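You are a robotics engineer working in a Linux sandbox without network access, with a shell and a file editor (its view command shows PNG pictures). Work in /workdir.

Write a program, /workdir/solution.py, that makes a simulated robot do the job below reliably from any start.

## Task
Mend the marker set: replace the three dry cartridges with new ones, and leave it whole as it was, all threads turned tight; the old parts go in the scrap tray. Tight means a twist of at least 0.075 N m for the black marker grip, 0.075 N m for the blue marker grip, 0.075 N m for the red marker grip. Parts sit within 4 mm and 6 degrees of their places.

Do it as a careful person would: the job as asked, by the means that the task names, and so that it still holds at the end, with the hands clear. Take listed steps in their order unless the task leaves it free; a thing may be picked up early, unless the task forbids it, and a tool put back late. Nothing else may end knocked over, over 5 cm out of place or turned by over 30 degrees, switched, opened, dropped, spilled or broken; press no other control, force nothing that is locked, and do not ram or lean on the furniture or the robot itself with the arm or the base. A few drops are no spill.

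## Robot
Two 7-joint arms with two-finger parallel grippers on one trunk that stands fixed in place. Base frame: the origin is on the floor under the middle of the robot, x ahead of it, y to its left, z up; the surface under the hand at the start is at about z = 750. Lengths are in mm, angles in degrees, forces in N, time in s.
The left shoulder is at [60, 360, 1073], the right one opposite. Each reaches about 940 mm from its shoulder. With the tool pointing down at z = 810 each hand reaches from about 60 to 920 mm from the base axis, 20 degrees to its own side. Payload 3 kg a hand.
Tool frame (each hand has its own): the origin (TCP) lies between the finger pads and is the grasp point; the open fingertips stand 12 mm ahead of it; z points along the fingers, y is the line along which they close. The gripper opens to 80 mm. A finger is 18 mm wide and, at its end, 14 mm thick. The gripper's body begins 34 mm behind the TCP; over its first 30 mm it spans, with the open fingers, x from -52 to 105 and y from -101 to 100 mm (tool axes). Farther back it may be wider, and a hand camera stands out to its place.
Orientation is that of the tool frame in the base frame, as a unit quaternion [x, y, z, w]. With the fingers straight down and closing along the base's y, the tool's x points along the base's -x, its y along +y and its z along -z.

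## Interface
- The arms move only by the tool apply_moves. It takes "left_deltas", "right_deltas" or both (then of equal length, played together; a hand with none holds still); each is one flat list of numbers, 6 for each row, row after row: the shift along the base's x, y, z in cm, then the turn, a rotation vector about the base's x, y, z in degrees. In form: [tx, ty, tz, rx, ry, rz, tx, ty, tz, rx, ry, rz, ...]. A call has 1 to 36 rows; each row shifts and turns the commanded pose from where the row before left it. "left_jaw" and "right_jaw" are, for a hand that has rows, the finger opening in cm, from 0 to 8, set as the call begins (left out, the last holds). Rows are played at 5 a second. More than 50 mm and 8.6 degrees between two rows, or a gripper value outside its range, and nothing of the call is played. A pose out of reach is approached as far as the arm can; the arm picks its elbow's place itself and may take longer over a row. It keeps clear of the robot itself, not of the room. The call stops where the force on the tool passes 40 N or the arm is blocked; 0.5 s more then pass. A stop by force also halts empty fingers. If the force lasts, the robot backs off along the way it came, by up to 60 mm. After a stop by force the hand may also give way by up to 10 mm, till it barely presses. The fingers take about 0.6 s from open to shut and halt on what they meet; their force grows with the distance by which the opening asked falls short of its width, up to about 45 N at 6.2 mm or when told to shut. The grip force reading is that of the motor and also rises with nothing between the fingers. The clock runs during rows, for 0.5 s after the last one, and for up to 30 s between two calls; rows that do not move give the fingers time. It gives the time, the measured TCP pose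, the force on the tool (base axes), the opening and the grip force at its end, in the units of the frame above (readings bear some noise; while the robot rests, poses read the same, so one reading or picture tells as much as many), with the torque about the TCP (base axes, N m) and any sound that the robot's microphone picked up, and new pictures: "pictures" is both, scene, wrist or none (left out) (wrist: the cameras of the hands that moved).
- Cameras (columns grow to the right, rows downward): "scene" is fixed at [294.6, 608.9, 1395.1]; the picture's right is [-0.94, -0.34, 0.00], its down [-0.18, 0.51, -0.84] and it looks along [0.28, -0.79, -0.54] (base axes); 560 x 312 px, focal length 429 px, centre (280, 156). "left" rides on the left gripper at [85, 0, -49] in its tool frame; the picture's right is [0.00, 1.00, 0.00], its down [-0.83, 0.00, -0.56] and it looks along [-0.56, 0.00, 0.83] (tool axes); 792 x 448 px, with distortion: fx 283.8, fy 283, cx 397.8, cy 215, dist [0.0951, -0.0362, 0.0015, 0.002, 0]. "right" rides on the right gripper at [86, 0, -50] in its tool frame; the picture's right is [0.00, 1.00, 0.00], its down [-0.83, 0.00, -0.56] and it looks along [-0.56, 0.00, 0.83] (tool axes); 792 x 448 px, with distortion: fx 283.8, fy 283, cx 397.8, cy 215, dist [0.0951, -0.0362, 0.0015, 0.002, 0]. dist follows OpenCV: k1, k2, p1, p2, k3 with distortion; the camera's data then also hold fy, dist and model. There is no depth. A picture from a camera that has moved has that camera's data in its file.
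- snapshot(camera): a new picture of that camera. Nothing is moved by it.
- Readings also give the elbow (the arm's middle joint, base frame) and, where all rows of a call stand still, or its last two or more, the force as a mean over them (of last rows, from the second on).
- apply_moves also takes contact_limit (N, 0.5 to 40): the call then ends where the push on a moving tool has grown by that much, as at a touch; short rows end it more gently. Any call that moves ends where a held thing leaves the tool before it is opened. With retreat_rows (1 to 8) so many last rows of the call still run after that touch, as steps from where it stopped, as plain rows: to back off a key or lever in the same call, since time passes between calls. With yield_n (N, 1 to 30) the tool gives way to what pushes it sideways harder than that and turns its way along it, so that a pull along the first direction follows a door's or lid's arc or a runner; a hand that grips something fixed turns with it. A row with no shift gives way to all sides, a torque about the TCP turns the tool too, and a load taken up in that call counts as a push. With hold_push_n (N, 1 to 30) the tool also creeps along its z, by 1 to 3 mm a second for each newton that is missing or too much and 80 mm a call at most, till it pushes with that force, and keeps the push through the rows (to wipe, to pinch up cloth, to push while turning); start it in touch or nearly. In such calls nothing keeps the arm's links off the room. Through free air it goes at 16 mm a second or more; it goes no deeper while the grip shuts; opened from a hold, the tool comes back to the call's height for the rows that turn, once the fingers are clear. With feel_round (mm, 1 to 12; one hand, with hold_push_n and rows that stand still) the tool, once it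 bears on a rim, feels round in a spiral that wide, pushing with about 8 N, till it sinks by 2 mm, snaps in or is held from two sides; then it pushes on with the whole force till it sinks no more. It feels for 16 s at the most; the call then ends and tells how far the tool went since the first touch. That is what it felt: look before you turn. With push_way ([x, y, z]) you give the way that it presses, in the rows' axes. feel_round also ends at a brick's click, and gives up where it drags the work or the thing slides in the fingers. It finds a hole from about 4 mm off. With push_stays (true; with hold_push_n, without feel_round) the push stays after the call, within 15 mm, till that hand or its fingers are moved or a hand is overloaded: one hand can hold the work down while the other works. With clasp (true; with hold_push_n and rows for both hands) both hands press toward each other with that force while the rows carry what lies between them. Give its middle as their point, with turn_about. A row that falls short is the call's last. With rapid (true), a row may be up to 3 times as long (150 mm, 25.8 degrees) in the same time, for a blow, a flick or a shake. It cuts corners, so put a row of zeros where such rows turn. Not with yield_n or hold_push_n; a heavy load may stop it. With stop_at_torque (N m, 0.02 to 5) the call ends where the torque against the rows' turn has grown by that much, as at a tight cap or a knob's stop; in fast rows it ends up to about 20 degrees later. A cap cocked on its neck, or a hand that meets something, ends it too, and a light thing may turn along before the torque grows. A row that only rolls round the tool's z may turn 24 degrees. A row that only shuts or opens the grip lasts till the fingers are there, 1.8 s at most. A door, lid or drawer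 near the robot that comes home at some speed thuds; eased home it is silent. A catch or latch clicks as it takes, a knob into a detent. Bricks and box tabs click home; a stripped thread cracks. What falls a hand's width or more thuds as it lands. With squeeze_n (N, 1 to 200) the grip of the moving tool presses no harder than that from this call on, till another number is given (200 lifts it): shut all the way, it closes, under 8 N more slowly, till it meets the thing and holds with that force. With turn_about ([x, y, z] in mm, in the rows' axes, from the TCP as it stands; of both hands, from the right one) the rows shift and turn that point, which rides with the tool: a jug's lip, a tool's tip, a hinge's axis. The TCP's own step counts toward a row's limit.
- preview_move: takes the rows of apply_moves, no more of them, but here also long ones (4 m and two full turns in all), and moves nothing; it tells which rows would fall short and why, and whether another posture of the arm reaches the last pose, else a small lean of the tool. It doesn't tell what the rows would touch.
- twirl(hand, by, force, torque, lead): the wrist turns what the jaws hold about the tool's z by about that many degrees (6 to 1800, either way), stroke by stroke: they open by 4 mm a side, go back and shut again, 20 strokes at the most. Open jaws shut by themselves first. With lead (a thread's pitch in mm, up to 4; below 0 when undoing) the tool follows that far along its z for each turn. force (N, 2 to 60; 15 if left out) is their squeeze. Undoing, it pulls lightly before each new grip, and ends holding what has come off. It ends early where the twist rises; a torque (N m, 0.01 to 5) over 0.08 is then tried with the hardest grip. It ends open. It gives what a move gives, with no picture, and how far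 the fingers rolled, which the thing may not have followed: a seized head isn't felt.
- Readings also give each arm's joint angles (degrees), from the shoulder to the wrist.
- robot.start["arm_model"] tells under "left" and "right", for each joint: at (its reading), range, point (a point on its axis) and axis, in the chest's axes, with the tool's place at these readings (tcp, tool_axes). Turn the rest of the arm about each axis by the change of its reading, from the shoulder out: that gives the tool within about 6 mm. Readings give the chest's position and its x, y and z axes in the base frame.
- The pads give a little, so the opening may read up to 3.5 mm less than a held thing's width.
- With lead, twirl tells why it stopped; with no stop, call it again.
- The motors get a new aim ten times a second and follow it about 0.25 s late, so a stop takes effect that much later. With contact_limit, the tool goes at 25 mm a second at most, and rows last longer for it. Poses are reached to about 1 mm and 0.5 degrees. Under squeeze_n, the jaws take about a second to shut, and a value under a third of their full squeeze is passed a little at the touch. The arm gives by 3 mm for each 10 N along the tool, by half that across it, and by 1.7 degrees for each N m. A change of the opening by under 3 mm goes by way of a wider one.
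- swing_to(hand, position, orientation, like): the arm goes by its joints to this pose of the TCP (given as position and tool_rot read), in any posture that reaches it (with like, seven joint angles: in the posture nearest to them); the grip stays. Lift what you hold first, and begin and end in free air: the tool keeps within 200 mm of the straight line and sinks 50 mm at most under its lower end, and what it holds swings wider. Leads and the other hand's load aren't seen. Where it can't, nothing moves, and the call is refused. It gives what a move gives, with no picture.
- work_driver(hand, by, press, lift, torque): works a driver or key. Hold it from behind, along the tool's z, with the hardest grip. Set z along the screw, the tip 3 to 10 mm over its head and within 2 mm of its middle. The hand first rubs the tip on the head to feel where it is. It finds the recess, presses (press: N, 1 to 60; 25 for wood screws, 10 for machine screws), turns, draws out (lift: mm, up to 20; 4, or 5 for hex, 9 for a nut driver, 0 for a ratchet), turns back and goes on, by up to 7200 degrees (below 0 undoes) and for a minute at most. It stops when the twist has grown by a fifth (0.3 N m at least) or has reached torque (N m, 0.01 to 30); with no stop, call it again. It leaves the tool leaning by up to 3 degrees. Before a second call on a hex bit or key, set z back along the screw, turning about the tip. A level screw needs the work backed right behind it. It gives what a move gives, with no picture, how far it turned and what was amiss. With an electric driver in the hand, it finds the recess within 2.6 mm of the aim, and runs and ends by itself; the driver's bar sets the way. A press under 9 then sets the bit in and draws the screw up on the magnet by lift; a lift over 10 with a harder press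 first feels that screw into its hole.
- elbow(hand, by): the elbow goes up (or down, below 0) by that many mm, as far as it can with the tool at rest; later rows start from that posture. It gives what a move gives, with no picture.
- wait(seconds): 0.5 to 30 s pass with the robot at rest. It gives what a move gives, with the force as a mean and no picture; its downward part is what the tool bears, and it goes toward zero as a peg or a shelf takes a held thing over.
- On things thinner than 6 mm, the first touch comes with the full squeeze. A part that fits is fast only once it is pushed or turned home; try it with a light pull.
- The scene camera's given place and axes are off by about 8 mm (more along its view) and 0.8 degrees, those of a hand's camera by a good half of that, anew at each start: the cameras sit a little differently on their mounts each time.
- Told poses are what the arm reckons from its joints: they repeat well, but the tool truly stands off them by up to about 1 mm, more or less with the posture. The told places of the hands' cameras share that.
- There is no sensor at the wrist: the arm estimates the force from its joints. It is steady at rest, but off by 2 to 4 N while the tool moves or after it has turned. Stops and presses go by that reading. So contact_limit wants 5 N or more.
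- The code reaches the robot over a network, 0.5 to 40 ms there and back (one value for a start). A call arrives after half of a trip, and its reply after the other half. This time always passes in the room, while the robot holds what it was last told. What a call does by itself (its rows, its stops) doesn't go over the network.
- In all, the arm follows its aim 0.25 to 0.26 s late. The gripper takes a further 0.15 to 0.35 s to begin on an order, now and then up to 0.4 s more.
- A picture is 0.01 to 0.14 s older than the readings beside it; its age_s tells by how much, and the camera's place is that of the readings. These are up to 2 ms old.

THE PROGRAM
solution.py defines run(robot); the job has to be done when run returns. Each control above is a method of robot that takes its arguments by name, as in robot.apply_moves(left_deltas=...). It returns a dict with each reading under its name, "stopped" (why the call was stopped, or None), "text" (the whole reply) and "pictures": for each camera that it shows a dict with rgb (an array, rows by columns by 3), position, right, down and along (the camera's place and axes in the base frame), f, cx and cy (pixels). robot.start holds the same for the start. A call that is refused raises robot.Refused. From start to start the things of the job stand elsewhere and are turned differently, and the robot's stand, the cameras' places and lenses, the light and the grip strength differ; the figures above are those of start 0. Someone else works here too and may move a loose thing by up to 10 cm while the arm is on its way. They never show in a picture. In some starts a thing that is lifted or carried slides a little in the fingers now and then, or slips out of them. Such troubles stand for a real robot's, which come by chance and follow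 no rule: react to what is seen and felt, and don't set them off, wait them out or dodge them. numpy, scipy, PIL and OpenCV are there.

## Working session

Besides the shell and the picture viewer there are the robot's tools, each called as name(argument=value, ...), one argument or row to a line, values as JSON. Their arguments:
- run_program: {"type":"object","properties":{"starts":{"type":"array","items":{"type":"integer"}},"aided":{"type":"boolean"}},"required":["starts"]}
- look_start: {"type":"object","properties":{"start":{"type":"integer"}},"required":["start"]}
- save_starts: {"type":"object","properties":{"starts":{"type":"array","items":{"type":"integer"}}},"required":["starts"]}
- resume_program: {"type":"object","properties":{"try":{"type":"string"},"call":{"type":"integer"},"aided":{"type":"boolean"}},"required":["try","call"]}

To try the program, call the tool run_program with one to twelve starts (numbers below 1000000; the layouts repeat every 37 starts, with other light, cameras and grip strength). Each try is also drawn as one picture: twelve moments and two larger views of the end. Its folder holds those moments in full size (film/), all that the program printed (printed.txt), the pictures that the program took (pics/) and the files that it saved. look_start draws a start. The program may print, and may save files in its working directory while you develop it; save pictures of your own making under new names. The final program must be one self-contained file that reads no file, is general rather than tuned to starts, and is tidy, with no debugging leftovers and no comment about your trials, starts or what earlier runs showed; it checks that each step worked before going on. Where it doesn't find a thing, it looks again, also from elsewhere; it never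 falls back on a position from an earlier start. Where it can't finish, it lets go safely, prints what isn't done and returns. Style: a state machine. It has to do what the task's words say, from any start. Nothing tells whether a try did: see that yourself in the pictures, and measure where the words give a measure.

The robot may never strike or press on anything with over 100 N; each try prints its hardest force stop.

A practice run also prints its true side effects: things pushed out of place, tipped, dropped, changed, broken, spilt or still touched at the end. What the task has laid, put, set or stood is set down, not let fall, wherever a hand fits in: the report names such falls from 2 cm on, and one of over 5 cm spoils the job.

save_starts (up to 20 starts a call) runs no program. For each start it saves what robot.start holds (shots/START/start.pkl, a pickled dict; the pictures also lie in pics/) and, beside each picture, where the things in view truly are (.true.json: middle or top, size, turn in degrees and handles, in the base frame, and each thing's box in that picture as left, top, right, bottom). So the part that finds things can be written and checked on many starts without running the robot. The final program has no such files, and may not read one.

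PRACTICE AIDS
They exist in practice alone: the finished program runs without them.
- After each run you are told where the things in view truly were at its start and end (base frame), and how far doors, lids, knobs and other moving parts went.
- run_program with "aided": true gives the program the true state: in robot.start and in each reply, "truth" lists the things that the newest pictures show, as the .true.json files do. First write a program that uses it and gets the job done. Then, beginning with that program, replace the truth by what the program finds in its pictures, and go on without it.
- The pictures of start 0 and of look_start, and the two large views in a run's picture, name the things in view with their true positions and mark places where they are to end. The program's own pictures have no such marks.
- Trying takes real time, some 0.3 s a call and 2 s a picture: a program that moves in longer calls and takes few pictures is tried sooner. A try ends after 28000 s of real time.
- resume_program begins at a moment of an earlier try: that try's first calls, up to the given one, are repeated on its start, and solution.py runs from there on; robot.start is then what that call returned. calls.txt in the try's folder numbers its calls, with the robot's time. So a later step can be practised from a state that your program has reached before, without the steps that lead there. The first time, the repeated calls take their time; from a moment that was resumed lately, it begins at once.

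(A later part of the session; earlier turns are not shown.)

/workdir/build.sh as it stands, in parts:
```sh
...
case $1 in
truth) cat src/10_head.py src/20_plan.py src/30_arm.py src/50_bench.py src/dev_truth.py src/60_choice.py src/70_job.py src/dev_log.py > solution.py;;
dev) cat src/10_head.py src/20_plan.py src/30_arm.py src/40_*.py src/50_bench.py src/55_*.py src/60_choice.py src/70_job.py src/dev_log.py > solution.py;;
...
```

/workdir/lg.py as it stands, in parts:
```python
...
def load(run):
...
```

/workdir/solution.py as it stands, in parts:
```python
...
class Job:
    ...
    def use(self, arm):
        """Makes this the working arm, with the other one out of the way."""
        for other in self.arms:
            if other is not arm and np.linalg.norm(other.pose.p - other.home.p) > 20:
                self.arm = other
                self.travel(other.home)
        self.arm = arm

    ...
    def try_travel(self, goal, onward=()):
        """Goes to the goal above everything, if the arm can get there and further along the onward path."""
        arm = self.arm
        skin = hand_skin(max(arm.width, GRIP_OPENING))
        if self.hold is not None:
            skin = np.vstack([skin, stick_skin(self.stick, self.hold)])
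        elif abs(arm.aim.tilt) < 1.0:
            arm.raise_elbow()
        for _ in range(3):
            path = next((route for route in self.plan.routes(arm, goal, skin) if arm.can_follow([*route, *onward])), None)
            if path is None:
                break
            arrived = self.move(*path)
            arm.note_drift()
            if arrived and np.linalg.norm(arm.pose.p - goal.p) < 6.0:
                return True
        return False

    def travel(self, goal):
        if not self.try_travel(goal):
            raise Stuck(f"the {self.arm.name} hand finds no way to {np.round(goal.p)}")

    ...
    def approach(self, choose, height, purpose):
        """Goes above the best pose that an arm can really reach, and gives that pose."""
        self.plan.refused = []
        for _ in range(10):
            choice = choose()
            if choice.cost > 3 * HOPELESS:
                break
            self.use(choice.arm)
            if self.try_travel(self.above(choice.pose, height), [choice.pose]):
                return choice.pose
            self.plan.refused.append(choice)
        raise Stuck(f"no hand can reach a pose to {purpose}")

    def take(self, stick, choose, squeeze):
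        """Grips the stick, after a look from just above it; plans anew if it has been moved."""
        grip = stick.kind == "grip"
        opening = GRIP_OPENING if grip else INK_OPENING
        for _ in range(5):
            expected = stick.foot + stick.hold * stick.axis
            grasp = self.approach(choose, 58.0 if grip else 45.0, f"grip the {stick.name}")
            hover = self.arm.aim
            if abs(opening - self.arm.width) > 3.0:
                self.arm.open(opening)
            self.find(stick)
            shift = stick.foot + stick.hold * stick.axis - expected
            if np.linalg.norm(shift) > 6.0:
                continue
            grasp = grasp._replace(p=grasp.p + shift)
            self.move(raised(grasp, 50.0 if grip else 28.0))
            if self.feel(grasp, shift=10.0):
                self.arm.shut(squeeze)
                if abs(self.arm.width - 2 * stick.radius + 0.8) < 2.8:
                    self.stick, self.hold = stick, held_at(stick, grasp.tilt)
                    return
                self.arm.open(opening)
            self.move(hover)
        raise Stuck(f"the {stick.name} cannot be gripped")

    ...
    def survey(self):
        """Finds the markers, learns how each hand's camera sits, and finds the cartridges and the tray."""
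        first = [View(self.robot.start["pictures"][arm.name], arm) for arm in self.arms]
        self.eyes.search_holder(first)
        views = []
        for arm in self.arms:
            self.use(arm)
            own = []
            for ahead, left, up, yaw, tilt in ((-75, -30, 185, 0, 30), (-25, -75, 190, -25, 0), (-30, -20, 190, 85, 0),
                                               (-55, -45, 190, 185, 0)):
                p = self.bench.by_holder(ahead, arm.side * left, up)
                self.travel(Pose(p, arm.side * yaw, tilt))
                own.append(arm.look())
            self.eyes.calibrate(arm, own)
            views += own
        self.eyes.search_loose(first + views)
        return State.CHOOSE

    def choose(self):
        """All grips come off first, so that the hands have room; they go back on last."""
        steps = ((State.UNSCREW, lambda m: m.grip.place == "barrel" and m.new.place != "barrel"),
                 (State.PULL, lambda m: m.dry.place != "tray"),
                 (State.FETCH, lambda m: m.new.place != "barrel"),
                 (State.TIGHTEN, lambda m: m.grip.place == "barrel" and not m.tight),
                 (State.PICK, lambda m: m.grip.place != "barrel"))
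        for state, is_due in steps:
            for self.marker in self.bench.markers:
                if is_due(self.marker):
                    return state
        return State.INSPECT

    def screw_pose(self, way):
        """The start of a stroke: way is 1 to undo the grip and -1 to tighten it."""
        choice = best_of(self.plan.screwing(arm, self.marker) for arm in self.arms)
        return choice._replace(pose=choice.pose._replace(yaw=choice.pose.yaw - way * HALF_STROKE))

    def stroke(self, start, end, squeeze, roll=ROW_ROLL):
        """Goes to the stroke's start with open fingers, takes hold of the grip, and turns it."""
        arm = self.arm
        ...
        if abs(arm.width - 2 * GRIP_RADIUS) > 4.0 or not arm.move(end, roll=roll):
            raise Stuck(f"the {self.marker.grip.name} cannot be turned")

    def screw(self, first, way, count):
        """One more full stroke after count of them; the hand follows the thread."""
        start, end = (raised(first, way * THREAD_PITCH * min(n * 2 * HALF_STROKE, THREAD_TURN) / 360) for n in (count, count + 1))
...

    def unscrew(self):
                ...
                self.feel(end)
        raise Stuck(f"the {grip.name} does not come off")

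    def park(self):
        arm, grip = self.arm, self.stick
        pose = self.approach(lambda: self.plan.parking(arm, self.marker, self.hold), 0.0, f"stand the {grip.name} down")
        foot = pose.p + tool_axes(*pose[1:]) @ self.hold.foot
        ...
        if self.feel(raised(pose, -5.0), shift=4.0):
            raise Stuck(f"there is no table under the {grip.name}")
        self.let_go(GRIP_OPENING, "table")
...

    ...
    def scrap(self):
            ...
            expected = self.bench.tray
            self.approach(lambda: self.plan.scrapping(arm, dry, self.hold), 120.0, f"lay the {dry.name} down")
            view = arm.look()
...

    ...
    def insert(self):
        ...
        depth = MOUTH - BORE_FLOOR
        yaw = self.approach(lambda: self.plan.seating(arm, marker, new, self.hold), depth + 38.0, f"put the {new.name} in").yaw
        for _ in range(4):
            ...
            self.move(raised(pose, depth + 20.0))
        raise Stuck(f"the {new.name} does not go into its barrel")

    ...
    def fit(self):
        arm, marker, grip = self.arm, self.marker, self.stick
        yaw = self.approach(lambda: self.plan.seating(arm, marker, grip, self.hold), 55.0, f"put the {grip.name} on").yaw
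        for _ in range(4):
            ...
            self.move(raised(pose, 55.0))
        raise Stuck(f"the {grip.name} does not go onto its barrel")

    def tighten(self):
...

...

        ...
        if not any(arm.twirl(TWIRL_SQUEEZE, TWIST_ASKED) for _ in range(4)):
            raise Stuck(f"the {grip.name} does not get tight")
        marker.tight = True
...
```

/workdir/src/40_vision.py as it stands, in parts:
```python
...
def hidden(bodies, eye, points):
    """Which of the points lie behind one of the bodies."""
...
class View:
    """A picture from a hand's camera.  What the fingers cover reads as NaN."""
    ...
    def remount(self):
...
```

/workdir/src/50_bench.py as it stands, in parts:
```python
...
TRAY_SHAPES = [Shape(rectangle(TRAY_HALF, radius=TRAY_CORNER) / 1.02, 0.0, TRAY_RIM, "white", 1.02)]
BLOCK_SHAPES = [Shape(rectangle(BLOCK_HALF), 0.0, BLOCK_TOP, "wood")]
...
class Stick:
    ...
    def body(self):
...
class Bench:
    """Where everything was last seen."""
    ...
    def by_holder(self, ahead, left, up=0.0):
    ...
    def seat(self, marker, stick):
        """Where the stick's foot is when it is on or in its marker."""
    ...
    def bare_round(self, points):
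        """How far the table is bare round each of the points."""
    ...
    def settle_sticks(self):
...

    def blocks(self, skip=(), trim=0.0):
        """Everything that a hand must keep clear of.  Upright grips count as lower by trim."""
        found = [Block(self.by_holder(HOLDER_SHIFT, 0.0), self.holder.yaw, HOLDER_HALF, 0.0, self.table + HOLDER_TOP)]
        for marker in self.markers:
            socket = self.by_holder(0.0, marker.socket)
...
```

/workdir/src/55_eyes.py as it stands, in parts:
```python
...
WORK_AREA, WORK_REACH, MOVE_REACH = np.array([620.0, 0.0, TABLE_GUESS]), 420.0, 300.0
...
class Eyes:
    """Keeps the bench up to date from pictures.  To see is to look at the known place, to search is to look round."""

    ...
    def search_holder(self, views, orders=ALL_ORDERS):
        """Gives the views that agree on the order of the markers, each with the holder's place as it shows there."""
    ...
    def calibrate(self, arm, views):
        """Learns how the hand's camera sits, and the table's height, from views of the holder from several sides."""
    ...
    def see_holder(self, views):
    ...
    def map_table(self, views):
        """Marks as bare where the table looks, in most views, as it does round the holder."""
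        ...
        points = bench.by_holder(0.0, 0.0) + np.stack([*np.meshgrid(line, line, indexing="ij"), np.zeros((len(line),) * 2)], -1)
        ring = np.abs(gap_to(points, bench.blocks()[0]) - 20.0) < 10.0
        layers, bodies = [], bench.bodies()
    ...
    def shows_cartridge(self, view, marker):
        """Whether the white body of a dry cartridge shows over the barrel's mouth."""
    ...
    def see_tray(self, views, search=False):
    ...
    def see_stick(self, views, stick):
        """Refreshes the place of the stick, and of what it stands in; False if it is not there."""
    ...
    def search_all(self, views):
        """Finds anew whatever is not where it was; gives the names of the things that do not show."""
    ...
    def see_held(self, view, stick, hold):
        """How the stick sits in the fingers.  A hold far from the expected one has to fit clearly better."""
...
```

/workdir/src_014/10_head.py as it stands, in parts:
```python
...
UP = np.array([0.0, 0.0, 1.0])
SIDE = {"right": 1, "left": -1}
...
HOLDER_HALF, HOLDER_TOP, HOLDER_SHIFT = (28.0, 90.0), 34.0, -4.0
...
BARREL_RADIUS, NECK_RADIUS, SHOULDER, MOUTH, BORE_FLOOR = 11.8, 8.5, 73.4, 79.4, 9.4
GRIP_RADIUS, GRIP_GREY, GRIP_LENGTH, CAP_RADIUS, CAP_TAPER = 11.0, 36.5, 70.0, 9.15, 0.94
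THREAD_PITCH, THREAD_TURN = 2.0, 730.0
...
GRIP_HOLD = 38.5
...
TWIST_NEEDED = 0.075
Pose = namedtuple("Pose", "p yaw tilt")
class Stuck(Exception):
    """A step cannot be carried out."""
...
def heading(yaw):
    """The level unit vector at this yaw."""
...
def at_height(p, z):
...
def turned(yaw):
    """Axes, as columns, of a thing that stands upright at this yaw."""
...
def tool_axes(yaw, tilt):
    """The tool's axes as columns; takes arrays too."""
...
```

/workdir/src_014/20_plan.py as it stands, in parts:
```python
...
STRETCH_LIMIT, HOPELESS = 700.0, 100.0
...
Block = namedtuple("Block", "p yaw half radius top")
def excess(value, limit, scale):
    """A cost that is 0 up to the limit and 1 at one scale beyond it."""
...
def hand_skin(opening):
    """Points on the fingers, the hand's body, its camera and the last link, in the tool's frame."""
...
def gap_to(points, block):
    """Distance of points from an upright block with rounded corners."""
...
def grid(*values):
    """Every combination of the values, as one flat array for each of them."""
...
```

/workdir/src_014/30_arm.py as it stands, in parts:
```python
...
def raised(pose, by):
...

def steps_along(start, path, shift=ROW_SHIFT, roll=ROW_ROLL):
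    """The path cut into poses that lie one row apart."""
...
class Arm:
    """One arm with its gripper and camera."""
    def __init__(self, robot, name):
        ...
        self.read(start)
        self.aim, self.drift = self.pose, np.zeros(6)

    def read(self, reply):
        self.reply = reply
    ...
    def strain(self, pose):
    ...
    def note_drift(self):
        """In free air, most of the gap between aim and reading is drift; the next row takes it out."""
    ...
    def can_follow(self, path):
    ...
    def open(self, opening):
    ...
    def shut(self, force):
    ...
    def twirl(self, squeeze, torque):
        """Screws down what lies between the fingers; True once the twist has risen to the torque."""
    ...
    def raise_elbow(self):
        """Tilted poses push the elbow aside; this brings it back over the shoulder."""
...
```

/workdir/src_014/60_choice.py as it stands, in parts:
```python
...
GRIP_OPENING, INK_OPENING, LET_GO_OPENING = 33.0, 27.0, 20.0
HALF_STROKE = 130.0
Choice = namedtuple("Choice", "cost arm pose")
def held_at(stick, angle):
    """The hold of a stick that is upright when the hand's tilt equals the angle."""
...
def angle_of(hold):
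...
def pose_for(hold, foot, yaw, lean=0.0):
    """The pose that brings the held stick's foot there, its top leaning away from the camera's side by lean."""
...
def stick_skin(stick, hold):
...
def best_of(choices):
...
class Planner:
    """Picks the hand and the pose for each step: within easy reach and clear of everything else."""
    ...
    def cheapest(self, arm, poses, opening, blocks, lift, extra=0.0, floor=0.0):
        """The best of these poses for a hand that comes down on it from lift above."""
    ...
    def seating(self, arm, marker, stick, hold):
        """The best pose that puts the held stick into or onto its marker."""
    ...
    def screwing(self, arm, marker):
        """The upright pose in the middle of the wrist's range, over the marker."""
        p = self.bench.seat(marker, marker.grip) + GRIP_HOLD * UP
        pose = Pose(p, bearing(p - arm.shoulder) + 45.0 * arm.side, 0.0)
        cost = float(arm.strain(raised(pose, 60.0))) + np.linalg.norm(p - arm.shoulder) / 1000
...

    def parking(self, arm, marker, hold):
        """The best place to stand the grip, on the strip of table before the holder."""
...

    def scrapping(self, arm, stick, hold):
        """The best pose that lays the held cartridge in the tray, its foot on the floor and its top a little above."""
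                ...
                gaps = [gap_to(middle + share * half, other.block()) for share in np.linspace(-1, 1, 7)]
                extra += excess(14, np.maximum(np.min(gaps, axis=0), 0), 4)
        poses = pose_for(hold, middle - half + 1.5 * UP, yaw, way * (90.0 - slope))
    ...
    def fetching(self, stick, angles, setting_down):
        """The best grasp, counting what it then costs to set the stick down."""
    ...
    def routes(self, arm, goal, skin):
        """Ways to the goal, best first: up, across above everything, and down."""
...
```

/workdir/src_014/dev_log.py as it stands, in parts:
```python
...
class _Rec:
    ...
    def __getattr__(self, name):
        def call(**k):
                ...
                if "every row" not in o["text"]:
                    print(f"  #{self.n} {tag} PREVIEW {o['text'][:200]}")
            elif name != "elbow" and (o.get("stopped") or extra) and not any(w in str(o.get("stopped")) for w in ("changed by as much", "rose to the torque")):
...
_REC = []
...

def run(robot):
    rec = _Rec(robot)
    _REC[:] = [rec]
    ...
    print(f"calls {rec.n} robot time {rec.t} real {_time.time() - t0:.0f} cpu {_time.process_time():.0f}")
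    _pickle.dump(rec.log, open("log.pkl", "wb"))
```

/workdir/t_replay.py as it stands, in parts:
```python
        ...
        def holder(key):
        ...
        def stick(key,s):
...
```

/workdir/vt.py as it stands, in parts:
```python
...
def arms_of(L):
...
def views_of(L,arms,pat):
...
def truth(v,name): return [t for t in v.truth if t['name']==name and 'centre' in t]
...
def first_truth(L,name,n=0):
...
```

```bash
cd /workdir && python3 - <<'E'
def sub(p,a,b,n=1):
    s=open(p).read(); assert s.count(a)>=1,(p,a); open(p,'w').write(s.replace(a,b))
p='src/60_choice.py'
sub(p,'''        p = self.bench.seat(marker, marker.grip) + GRIP_HOLD * UP
        pose = Pose''','''        p = marker.grip.foot + GRIP_HOLD * UP
        pose = Pose''')
s=open(p).read()
a=s.index('    def parking('); b=s.index('    def scrapping(')
s=s[:a]+'''    def showing(self, arm, pose, hold):
        """A pose like this one, above everything, from which the held stick's foot shows against the holder's top."""
        bench, axes = self.bench, tool_axes(*pose[1:])
        to_eye = axes @ (arm.eye - hold.foot - 8.0 * hold.axis)
        ahead, left = grid(np.arange(-20, 13, 8), np.arange(-77, 78, 7))
        patch = np.array([(x, y, 0.0) for x in (-12, 0, 12) for y in (-12, 0, 12)])
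        bodies, options = bench.bodies(), []
        for spot in bench.by_holder(0.0, 0.0, HOLDER_TOP) + np.stack([ahead, left, 0 * left], -1) @ turned(bench.holder.yaw).T:
            eye = spot + to_eye * (1 + (SHOW_HEIGHT - HOLDER_TOP) / to_eye[2])
            option = pose._replace(p=eye - axes @ arm.eye)
            flaws = hidden(bodies, eye, spot + patch).sum() + np.sum(gap_to(spot + patch - UP, bench.holder_block()) > 0)
            options.append((flaws + np.linalg.norm((option.p - pose.p)[:2]) / 100 + arm.strain(option) / 5, option))
        return min(options, key=lambda option: option[0])[1]

    def parking(self, arm, marker, hold):
        """The best place to stand the grip: on bare table, if possible just before its marker."""
        bench = self.bench
        ahead, left = grid(np.arange(-100, 121, 4), np.arange(-240, 241, 8))
        feet = bench.by_holder(0.0, 0.0) + np.stack([ahead, left, 0 * left], -1) @ turned(bench.holder.yaw).T
        extra = np.hypot((ahead + 60) / 8, (left - 1.4 * marker.socket) / 30) + excess(24, bench.bare_round(feet), 2)
        for block in bench.blocks(skip=[marker.grip]):
            extra += excess(55 if block.radius == GRIP_RADIUS else 26, gap_to(feet, block), 3)
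        spot, yaw = grid(np.argsort(extra)[:150], np.arange(-30, 31, 15) + bench.holder.yaw)
        return self.cheapest(arm, pose_for(hold, feet[spot.astype(int)], yaw), GRIP_OPENING,
                             bench.blocks(skip=[marker.grip], trim=8.0), 120.0, extra[spot.astype(int)])

'''+s[b:]
s=s.replace("excess(14, np.maximum(np.min(gaps, axis=0), 0), 4)","excess(14, np.maximum(np.min(gaps, axis=0), 0), 2.5)")
s=s.replace("HALF_STROKE = 130.0","HALF_STROKE, SHOW_HEIGHT = 130.0, 128.0")
open(p,'w').write(s)
p='src/50_bench.py'
sub(p,'''    def blocks(self, skip=(), trim=0.0):''','''    def holder_block(self):
        return Block(self.by_holder(HOLDER_SHIFT, 0.0), self.holder.yaw, HOLDER_HALF, 0.0, self.table + HOLDER_TOP)

    def blocks(self, skip=(), trim=0.0):''')
sub(p,'''        found = [Block(self.by_holder(HOLDER_SHIFT, 0.0), self.holder.yaw, HOLDER_HALF, 0.0, self.table + HOLDER_TOP)]
''','''        found = [self.holder_block()]
''')
sub('src/55_eyes.py','bench.blocks()[0]','bench.holder_block()')
p='src/30_arm.py'
sub(p,'''        self.aim, self.drift = self.pose, np.zeros(6)
''','''        self.aim, self.drift = self.pose, np.zeros(6)
        self.eye = (start["pictures"][name]["position"] - self.pose.p) @ self.axes
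''')
E
cat > src/70_job.py <<'E'


# ------------------------------------------------------------------------------------------------------------- the job

LIGHT_SQUEEZE, TWIRL_SQUEEZE, INK_SQUEEZE, GRIP_SQUEEZE, FIRM_SQUEEZE = 7.0, 20.0, 22.0, 22.0, 40.0
TWIST_ASKED, BARREL_PLAY = 1.7 * TWIST_NEEDED, 3.5
SCRAP_ANGLES = ((-70, 0.0), (-62, 0.0), (-54, 0.5), (-46, 1.0), (25, 1.0), (32, 0.5), (40, 0.0), (48, 0.0))
INK_ANGLES = tuple((angle, (angle / 25) ** 2) for angle in range(0, 46, 5))
# Poses to look from, for the right hand: ahead of, left of and above the holder, then yaw and tilt.
CLOSE_VIEWS = ((-75, -30, 185, 0, 30), (-25, -75, 190, -25, 0), (-30, -20, 190, 85, 0), (-55, -45, 190, 185, 0))
WIDE_VIEWS = ((-40, 70, 250, -15, 0), (-40, -90, 250, -15, 0), (20, -70, 230, 70, 0))
OTHER_VIEWS = ((-10, 120, 220, -50, 0), (-70, 0, 280, 0, 10), (0, -180, 230, 30, 0), (0, -20, 230, 130, 0))
MOST_SETBACKS = 8


class State(Enum):
    SURVEY, CHOOSE, UNSCREW, PARK, PULL, SCRAP, FETCH, INSERT, PICK, FIT, TIGHTEN, RECOVER, INSPECT, GIVE_UP, END = range(15)


class Job:
    """The state machine: each state is a method that gives the next state, or raises Stuck."""

    def __init__(self, robot):
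        self.robot = robot
        self.arms = [Arm(robot, name) for name in SIDE]
        self.bench = Bench()
        self.eyes = Eyes(self.bench)
        self.plan = Planner(self.bench, self.arms)
        self.arm, self.surveyed = self.arms[0], False
        self.marker = self.stick = self.hold = None

    def run(self):
        state, setbacks = State.SURVEY, 0
        while state is not State.END:
            try:
                state = getattr(self, state.name.lower())()
            except (Stuck, self.robot.Refused) as trouble:
                print(f"{state.name.lower()}: {trouble}")
                setbacks += 1
                state = State.END if state is State.GIVE_UP else State.GIVE_UP if setbacks > MOST_SETBACKS else State.RECOVER
        self.report()

    # ---- moves that all states share

    def use(self, arm):
        """Makes this the working arm, with the other one out of the way."""
        for other in self.arms:
            if other is not arm and np.linalg.norm(other.pose.p - other.home.p) > 20:
                self.arm = other
                self.travel(other.home)
        self.arm = arm or self.arm

    def check_load(self):
        if self.hold is not None and self.arm.width < 2 * self.stick.radius - 5.0:
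            self.stick.place, self.hold = "lost", None
            raise Stuck(f"the {self.stick.name} has slipped out of the fingers")

    def move(self, *path, **options):
        arrived = self.arm.move(*path, **options)
        self.check_load()
        return arrived

    def feel(self, goal, **options):
        arrived = self.arm.feel(goal, **options)
        self.check_load()
        return arrived

    def try_travel(self, goal, onward=()):
        """Goes to the goal above everything, if the arm can get there and further along the onward path."""
        arm = self.arm
        skin = hand_skin(max(arm.width, GRIP_OPENING))
        if self.hold is not None:
            skin = np.vstack([skin, stick_skin(self.stick, self.hold)])
        elif abs(arm.aim.tilt) < 1.0:
            arm.raise_elbow()
        for _ in range(3):
            path = next((route for route in self.plan.routes(arm, goal, skin) if arm.can_follow([*route, *onward])), None)
            if path is None:
                break
            arrived = self.move(*path)
            arm.note_drift()
            if arrived and np.linalg.norm(arm.pose.p - goal.p) < 6.0:
                return True
        return False

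    def travel(self, goal):
        if not self.try_travel(goal):
            raise Stuck(f"the {self.arm.name} hand finds no way to {np.round(goal.p)}")

    def above(self, pose, by):
        return pose._replace(p=at_height(pose.p, max(pose.p[2] + by, self.bench.table + 135.0)))

    def approach(self, choose, height, purpose, aside=None):
        """Goes above the best pose that an arm can really reach, or aside of that, and gives the pose."""
        self.plan.refused = []
        for _ in range(10):
            choice = choose()
            if choice.cost > 3 * HOPELESS:
                break
            self.use(choice.arm)
            hover = self.above(choice.pose, height)
            if self.try_travel(aside(choice.pose) if aside else hover, [hover, choice.pose]):
                return choice.pose
            self.plan.refused.append(choice)
        raise Stuck(f"no hand can reach a pose to {purpose}")

    def held_place(self):
        arm = self.arm
        return arm.pose.p + arm.axes @ self.hold.foot, arm.axes @ self.hold.axis

    def look(self, at_load=False):
        """A view from where the hand is; at_load also measures how its load sits."""
        view = self.arm.look()
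        self.check_load()
        if self.hold is not None:
            if at_load:
                self.hold = self.eyes.see_held(view, self.stick, self.hold)
            self.stick.foot, self.stick.axis = self.held_place()
            view.load = [self.stick.body()]
        return view

    def look_from(self, stations):
        arm, views = self.arm, []
        for ahead, left, up, yaw, tilt in stations:
            offset = (ahead, arm.side * left, up)
            if self.try_travel(Pose(self.bench.by_holder(*offset) if self.bench.holder else WORK_AREA + offset, arm.side * yaw, tilt)):
                views.append(self.look())
        return views

    def find(self, stick):
        if not self.eyes.see_stick([self.look()], stick):
            raise Stuck(f"the {stick.name} is not where it should be")

    def find_holder(self, view):
        """True if the holder is in its place, False if it has shifted a little."""
        before = self.bench.holder
        if not self.eyes.see_holder([view]):
            raise Stuck("the holder is not where it was")
        return np.linalg.norm(self.bench.holder.p - before.p) < 6.0

    def take(self, stick, choose, squeeze):
        """Grips the stick, after a look from just above it; plans anew if it has been moved."""
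        grip = stick.kind == "grip"
        opening = GRIP_OPENING if grip else INK_OPENING
        for _ in range(3):
            expected = stick.foot + stick.hold * stick.axis
            grasp = self.approach(choose, 58.0 if grip else 45.0, f"grip the {stick.name}")
            hover = self.arm.aim
            if abs(opening - self.arm.width) > 3.0:
                self.arm.open(opening)
            self.find(stick)
            shift = stick.foot + stick.hold * stick.axis - expected
            if np.linalg.norm(shift) > 6.0:
                continue
            grasp = grasp._replace(p=grasp.p + shift)
            self.move(raised(grasp, 50.0 if grip else 28.0))
            if self.feel(grasp, shift=10.0):
                self.arm.shut(squeeze)
                if abs(self.arm.width - 2 * stick.radius + 0.8) < 2.8:
                    self.stick, self.hold = stick, held_at(stick, grasp.tilt)
                    return
                self.arm.open(opening)
            self.move(hover)
        raise Stuck(f"the {stick.name} cannot be gripped")

    def let_go(self, opening, place):
        self.stick.foot, self.stick.axis = self.held_place()
        self.stick.place, self.hold = place, None
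        self.arm.open(opening)

    # ---- the states

    def survey(self):
        """Finds the markers, learns how each hand's camera sits, and finds the cartridges and the tray."""
        views = [View(self.robot.start["pictures"][arm.name], arm) for arm in self.arms]
        if not self.eyes.search_holder(views if self.bench.holder is None else self.look_from(WIDE_VIEWS)):
            if not self.eyes.search_holder(self.look_from(OTHER_VIEWS)):
                raise Stuck("the markers are not to be seen")
        for arm in self.arms:
            self.use(arm)
            close = self.look_from(CLOSE_VIEWS)
            if not self.eyes.calibrate(arm, close):
                raise Stuck("the views of the holder do not agree")
            views += close
        for view in views:
            view.remount()
        missing = self.eyes.search_all(views)
        self.eyes.map_table(views)
        self.surveyed = True
        return State.RECOVER if missing else State.CHOOSE

    def choose(self):
        """All grips come off first, so that the hands have room; they go back on last."""
        if self.hold is not None:
            onward = State.FIT if self.marker.new.place == "barrel" else State.PARK
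            return {"grip": onward, "dry": State.SCRAP, "new": State.INSERT}[self.stick.kind]
        steps = ((State.UNSCREW, lambda m: m.grip.place == "barrel" and m.new.place != "barrel"),
                 (State.PULL, lambda m: m.dry.place != "tray"),
                 (State.FETCH, lambda m: m.new.place != "barrel"),
                 (State.TIGHTEN, lambda m: m.grip.place == "barrel" and not m.tight),
                 (State.PICK, lambda m: m.grip.place != "barrel"))
        for state, is_due in steps:
            for self.marker in self.bench.markers[::-1]:
                if is_due(self.marker):
                    return state
        return State.INSPECT

    def screw_pose(self, way):
        """The start of a stroke: way is 1 to undo the grip and -1 to tighten it."""
        choice = best_of(self.plan.screwing(arm, self.marker) for arm in self.arms)
        return choice._replace(pose=choice.pose._replace(yaw=choice.pose.yaw - way * HALF_STROKE))

    def screw(self, first, way, count):
        """One more full stroke after count of them; the hand follows the thread."""
        arm = self.arm
        start, end = (raised(first, way * THREAD_PITCH * min(n * 2 * HALF_STROKE, THREAD_TURN) / 360) for n in (count, count + 1))
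        if count:
            arm.open(GRIP_OPENING)
            arm.move(start)
            arm.shut(GRIP_SQUEEZE)
        if abs(arm.width - 2 * GRIP_RADIUS) > 4.0 or not arm.move(end._replace(yaw=start.yaw + 2 * way * HALF_STROKE)):
            raise Stuck(f"the {self.marker.grip.name} cannot be turned")

    def unscrew(self):
        grip = self.marker.grip
        self.take(grip, lambda: self.screw_pose(1), FIRM_SQUEEZE)
        first = self.arm.aim
        for count in range(7):
            self.hold = None
            self.screw(first, 1, count)
            if (count + 1) * 2 * HALF_STROKE > THREAD_TURN:
                self.hold, end = held_at(grip, 0.0), self.arm.aim
                self.move(raised(end, 18.0), shift=9.0)
                if self.eyes.shows_cartridge(self.look(), self.marker):
                    grip.place = "hand"
                    self.move(raised(end, 38.0), shift=10.0)
                    return State.CHOOSE
                self.feel(end)
        self.hold = None
        raise Stuck(f"the {grip.name} does not come off")

    def park(self):
        arm, grip = self.arm, self.stick
        pose = self.approach(lambda: self.plan.parking(arm, self.marker, self.hold), 0.0, f"stand the {grip.name} down")
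        foot = pose.p + tool_axes(*pose[1:]) @ self.hold.foot
        if not self.find_holder(self.look(at_load=True)):
            return State.PARK
        pose = pose_for(self.hold, foot, pose.yaw)
        self.move(raised(pose, 14.0))
        if self.feel(raised(pose, -5.0), shift=4.0):
            raise Stuck(f"there is no table under the {grip.name}")
        self.let_go(GRIP_OPENING, "table")
        self.move(self.above(pose, 0.0))
        self.find(grip)
        return State.CHOOSE

    def pull(self):
        dry = self.marker.dry
        self.take(dry, lambda: self.plan.fetching(dry, SCRAP_ANGLES, lambda arm, hold: self.plan.scrapping(arm, dry, hold)),
                  INK_SQUEEZE)
        dry.place = "hand"
        self.move(raised(self.arm.aim, MOUTH - BORE_FLOOR + 15.0), shift=15.0)
        return State.CHOOSE

    def scrap(self):
        arm, dry, expected = self.arm, self.stick, self.bench.tray
        self.approach(lambda: self.plan.scrapping(arm, dry, self.hold), 120.0, f"lay the {dry.name} down")
        if not self.eyes.see_tray([self.look(at_load=True)]):
            raise Stuck("the tray is not where it was")
        if np.linalg.norm(self.bench.tray.p - expected.p) > 10.0:
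            return State.SCRAP
        pose = self.plan.scrapping(arm, dry, self.hold).pose
        self.travel(self.above(pose, 120.0))
        self.move(raised(pose, 30.0))
        self.feel(pose)
        self.let_go(LET_GO_OPENING, "tray")
        self.move(self.above(pose, 120.0))
        self.find(dry)
        return State.CHOOSE

    def fetch(self):
        marker, new = self.marker, self.marker.new
        self.take(new, lambda: self.plan.fetching(new, INK_ANGLES, lambda arm, hold: self.plan.seating(arm, marker, new, hold)),
                  INK_SQUEEZE)
        new.place = "hand"
        self.move(raised(self.arm.aim, 45.0), shift=15.0)
        return State.CHOOSE

    def insert(self):
        arm, marker, new = self.arm, self.marker, self.stick
        depth = MOUTH - BORE_FLOOR
        yaw = self.approach(lambda: self.plan.seating(arm, marker, new, self.hold), depth + 38.0, f"put the {new.name} in",
                            aside=lambda pose: self.plan.showing(arm, pose, self.hold)).yaw
        if not self.find_holder(self.look(at_load=True)):
            return State.INSERT
        for ahead in (0.0, 3.0, -3.0):
            pose = pose_for(self.hold, self.bench.seat(marker, new) + ahead * heading(yaw), yaw)
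            self.move(at_level(pose, arm.aim), raised(pose, depth + 8.0))
            if self.feel(raised(pose, depth - 12.0), shift=3.0) and self.feel(raised(pose, 2.0), shift=10.0):
                self.let_go(LET_GO_OPENING, "barrel")
                self.move(self.above(pose, 45.0))
                self.find(new)
                return State.CHOOSE
            self.move(raised(pose, depth + 10.0))
        self.move(raised(pose, depth + 38.0))
        raise Stuck(f"the {new.name} does not go into its barrel")

    def pick(self):
        marker, grip = self.marker, self.marker.grip
        self.take(grip, lambda: self.plan.fetching(grip, ((0, 0.0),), lambda arm, hold: self.plan.seating(arm, marker, grip, hold)),
                  GRIP_SQUEEZE)
        grip.place = "hand"
        return State.CHOOSE

    def fit(self):
        arm, marker, grip = self.arm, self.marker, self.stick
        yaw = self.approach(lambda: self.plan.seating(arm, marker, grip, self.hold), 51.0, f"put the {grip.name} on").yaw
        if not self.find_holder(self.look(at_load=True)):
            return State.FIT
        for ahead in (0.0, 2.5, -2.5):
            pose = pose_for(self.hold, self.bench.seat(marker, grip) + ahead * heading(yaw), yaw)
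            self.move(raised(pose, 34.0))
            self.feel(raised(pose, -4.0), shift=4.0)
            if arm.pose.p[2] - pose.p[2] < 1.5:
                self.let_go(GRIP_OPENING, "barrel")
                self.move(raised(pose, 58.0))
                self.bench.settle_sticks()
                return State.CHOOSE
            self.move(raised(arm.aim, 34.0 + pose.p[2] - arm.aim.p[2]))
        raise Stuck(f"the {grip.name} does not go onto its barrel")

    def tighten(self):
        marker, grip = self.marker, self.marker.grip
        self.take(grip, lambda: self.screw_pose(-1), GRIP_SQUEEZE)
        arm, first, self.hold = self.arm, self.arm.aim, None
        for count in range(3):
            self.screw(first, -1, count)
        arm.open(GRIP_OPENING)
        arm.move(arm.aim._replace(yaw=first.yaw - HALF_STROKE))
        if not any(arm.twirl(TWIRL_SQUEEZE, TWIST_ASKED) for _ in range(4)):
            raise Stuck(f"the {grip.name} does not get tight")
        marker.tight = True
        arm.shut(LIGHT_SQUEEZE)
        arm.move(arm.aim._replace(yaw=arm.aim.yaw + BARREL_PLAY))
        arm.open(GRIP_OPENING)
        self.move(raised(arm.aim, 60.0))
        self.bench.settle_sticks()
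        self.find(grip)
        return State.CHOOSE

    def recover(self):
        """Rises clear, looks round, and finds whatever has been moved or lost."""
        self.rise()
        if not self.surveyed:
            return State.SURVEY
        views = self.look_from(WIDE_VIEWS)
        if self.eyes.search_all(views):
            missing = self.eyes.search_all(views + self.look_from(OTHER_VIEWS))
            if missing:
                raise Stuck(f"not to be seen: {', '.join(missing)}")
        return State.CHOOSE

    def rise(self):
        arm = self.arm
        if self.hold is None and arm.width < GRIP_OPENING - 3.0:
            arm.open(GRIP_OPENING)
        self.move(raised(arm.aim, max(self.bench.table + 190.0 - arm.aim.p[2], 0.0)), shift=15.0)

    def inspect(self):
        self.look_from(CLOSE_VIEWS[:1])
        self.use(None)
        return State.END

    def give_up(self):
        self.rise()
        self.use(None)
        return State.END

    def report(self):
        for marker in self.bench.markers:
            undone = [text for text, done in (("its dry cartridge is not in the tray", marker.dry.place == "tray"),
                                              ("it has no new cartridge", marker.new.place == "barrel"),
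                                              ("its grip is not screwed back tight", marker.tight)) if not done]
            print(f"{marker.colour} marker: {', '.join(undone) or 'mended'}")


def run(robot):
    Job(robot).run()
E
python3 - <<'E'
def sub(p,a,b,n=1):
    s=open(p).read(); assert s.count(a)>=1,(p,a); open(p,'w').write(s.replace(a,b))
sub('/workdir/src/30_arm.py','''def steps_along(''','''def at_level(pose, other):
    return pose._replace(p=at_height(pose.p, other.p[2]))


def steps_along(''')
p='/workdir/src/dev_log.py'
sub(p,'''                    print(f"  #{self.n} {tag} PREVIEW {o['text'][:200]}")''','''                    print("P", end="")''')
sub(p,'''def run(robot):
    rec''','''_LOW = {}


def _watch(name):
    f = getattr(Eyes, name)
    def g(self, *a, **k):
        m = f(self, *a, **k)
        what = next((x.name for x in a if isinstance(x, Stick)), None) or {id(TRAY_SHAPES): "tray", id(BLOCK_SHAPES): "block"}.get(id(a[1]), "holder")
        _FITS.append((_REC[0].n, name, what, len(a[0]) if isinstance(a[0], list) else 1, round(m.support, 2), round(m.count), np.round(m.change, 1), m.place.p, m.place.axes[:, 2]))
        return m
    setattr(Eyes, name, g)


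_FITS = []
for _n in ("fit_flat", "fit_stick"):
    _watch(_n)
_see_held = Eyes.see_held


def _sh(self, view, stick, hold):
    new = _see_held(self, view, stick, hold)
    d = (new.foot - hold.foot) @ tool_axes(0.0, angle_of(hold)).T
    _FITS.append((_REC[0].n, "held", stick.name, 1, 0, 0, np.round(d, 1), new.foot, new.axis))
    if np.linalg.norm(d) > 3.2 or new is hold:
        print(f"[held {stick.name} #{_REC[0].n} {np.round(d, 1)} turn {angle_of(new) - angle_of(hold):.1f}]", end=" ")
    return new


Eyes.see_held = _sh


def run(robot):
    rec''')
sub(p,'''    _pickle.dump(rec.log, open("log.pkl", "wb"))''','''    _pickle.dump(rec.log, open("log.pkl", "wb"))
    _pickle.dump(_FITS, open("fits.pkl", "wb"))''')
E
./build.sh dev
cat > t_survey.py <<'E'
from vt import *
runs=sys.argv[1:] or sorted(os.path.basename(d) for d in glob.glob('runs/014_*'))
def survey(L,verbose=True):
    arms=arms_of(L); F=views_of(L,arms,'^start$'); V=views_of(L,arms,'survey'); b=Bench(); e=Eyes(b); t0=time.time()
    assert e.search_holder(F); out=''
    for h in SIDE:
        if not e.calibrate(arms[h],[v for v in V if v.arm.name==h]): out+='CALFAIL'
    for v in F+V: v.remount()
    t1=time.time(); miss=e.search_all(F+V); t2=time.time(); e.map_table(F+V)
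    if F[0].truth:
        out+=f"{(b.holder.p-at_height(first_truth(L,'blue marker barrel')['centre'],750.)).round(1)} tray {(b.tray.p-first_truth(L,'scrap tray')['centre'])[:2].round(1)} block {(b.ink_block.p-first_truth(L,'cartridge holder')['centre'])[:2].round(1)}"
        ink=sorted(truth(F[0],'ink cartridge'),key=lambda t:t['centre'][1])
        for c,t in zip((2,0,1),ink): out+=f" {(b.markers[c].new.foot-t['centre'])[:2].round(1)}"
    out+=f" {miss} bare {b.bare_round(np.array([b.by_holder(-62,y) for y in (-120,-80,0,80,110)])).round()}"
    if verbose: print(out,f'{t1-t0:.0f}+{t2-t1:.0f}+{time.time()-t2:.0f}s')
    return arms,b,e
if __name__=='__main__':
    for run in runs:
        print(run[4:],end=' '); arms,b,e=survey(load(run))
        pickle.dump(dict(err={h:arms[h].camera_error for h in SIDE},table=b.table,holder=tuple(b.holder),tray=tuple(b.tray),block=tuple(b.ink_block),new=[m.new.foot for m in b.markers],map=tuple(b.table_map)),open(f'cal/{run}.pkl','wb'))
E
export OMP_NUM_THREADS=1; python3 t_survey.py 014_start{1,2,3,4,5,7} > /tmp/a.txt 2>&1 & python3 t_survey.py 014_start{8,9,10,11,12,13} 2>&1; wait; cat /tmp/a.txt
```

```text
1634 solution.py
start8 [-0.1 -0.4 -1.1] tray [-0.3 -1.1] block [ 0.  -0.7] [ 0.1 -0.9] [ 0.2 -0.2] [ 0.3 -0.6] [] bare [39. 33. 33. 33. 26.] 10+5+0s
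start9 [-0.6 -0.5 -0.4] tray [-1.  1.] block [ 0.  -0.1] [-1.3 -0. ] [-0.9  0. ] [-0.2 -0. ] [] bare [28. 33. 33. 33. 23.] 9+5+0s
start10 [-0.1  1.7 -0.9] tray [0.6 2.1] block [-1.2 -0.2] [-1.3  2.6] [-0.7  0.3] [-1.7  1.1] [] bare [36. 30. 33. 33. 22.] 11+5+0s
start11 [ 0.6  0.3 -2.9] tray [ 3.4 -0.3] block [1.1 1. ] [1.6 1.5] [1.9 2. ] [2.4 2.8] [] bare [39. 30. 33. 33. 24.] 11+5+0s
start12 [ 0.3 -0.  -0.4] tray [0.9 0.1] block [0.8 0.9] [-0.1  0.3] [0.5 1. ] [0.2 1.5] [] bare [16. 30. 33. 33. 22.] 11+5+0s
start13 [ 1.2 -0.5  0.5] tray [ 1.1 -1. ] block [ 0.1 -0.4] [ 1.6 -0.4] [ 1.7 -0.2] [0.7 0.3] [] bare [39. 30. 33. 33. 20.] 10+5+0s
start1 [ 0.5 -0.6 -1. ] tray [ 2.3 -1. ] block [ 1.5 -0.1] [ 1.8 -0.3] [2.3 0.5] [2.3 1.1] [] bare [36. 30. 33. 32. 26.] 11+4+0s
start2 [-0.  -0.3 -0.5] tray [ 0.5 -1.3] block [-0.1 -0.4] [ 0.1 -0.4] [ 0.9 -0.3] [ 0.4 -0.2] [] bare [36. 32. 33. 33. 23.] 10+5+0s
start3 [-0.4  0.2 -0.6] tray [-0.1 -0.8] block [-2.1 -1.3] [-1.4 -1.2] [-2.6 -1.5] [-1.7 -1.8] [] bare [30. 33. 33. 33. 24.] 11+5+0s
start4 [ 0.1 -0.3 -0.6] tray [ 0.4 -0.2] block [ 1.2 -0. ] [0.9 0.2] [ 0.3 -0.5] [1.1 0.1] [] bare [36. 33. 33. 33. 23.] 10+5+0s
start5 [-0.3  0.2 -0.8] tray [0.1 1.6] block [-1.4  0.2] [-2.5  0.7] [-2.8 -0. ] [-2.3  0.3] [] bare [29. 33. 33. 33. 24.] 10+5+0s
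start7 [-0.6  0.  -0.6] tray [0.7 0.6] block [-1.3  1.6] [0.4 0.9] [-0.4  0.9] [0.5 2. ] [] bare [39. 33. 33. 31. 23.] 10+5+0s
```

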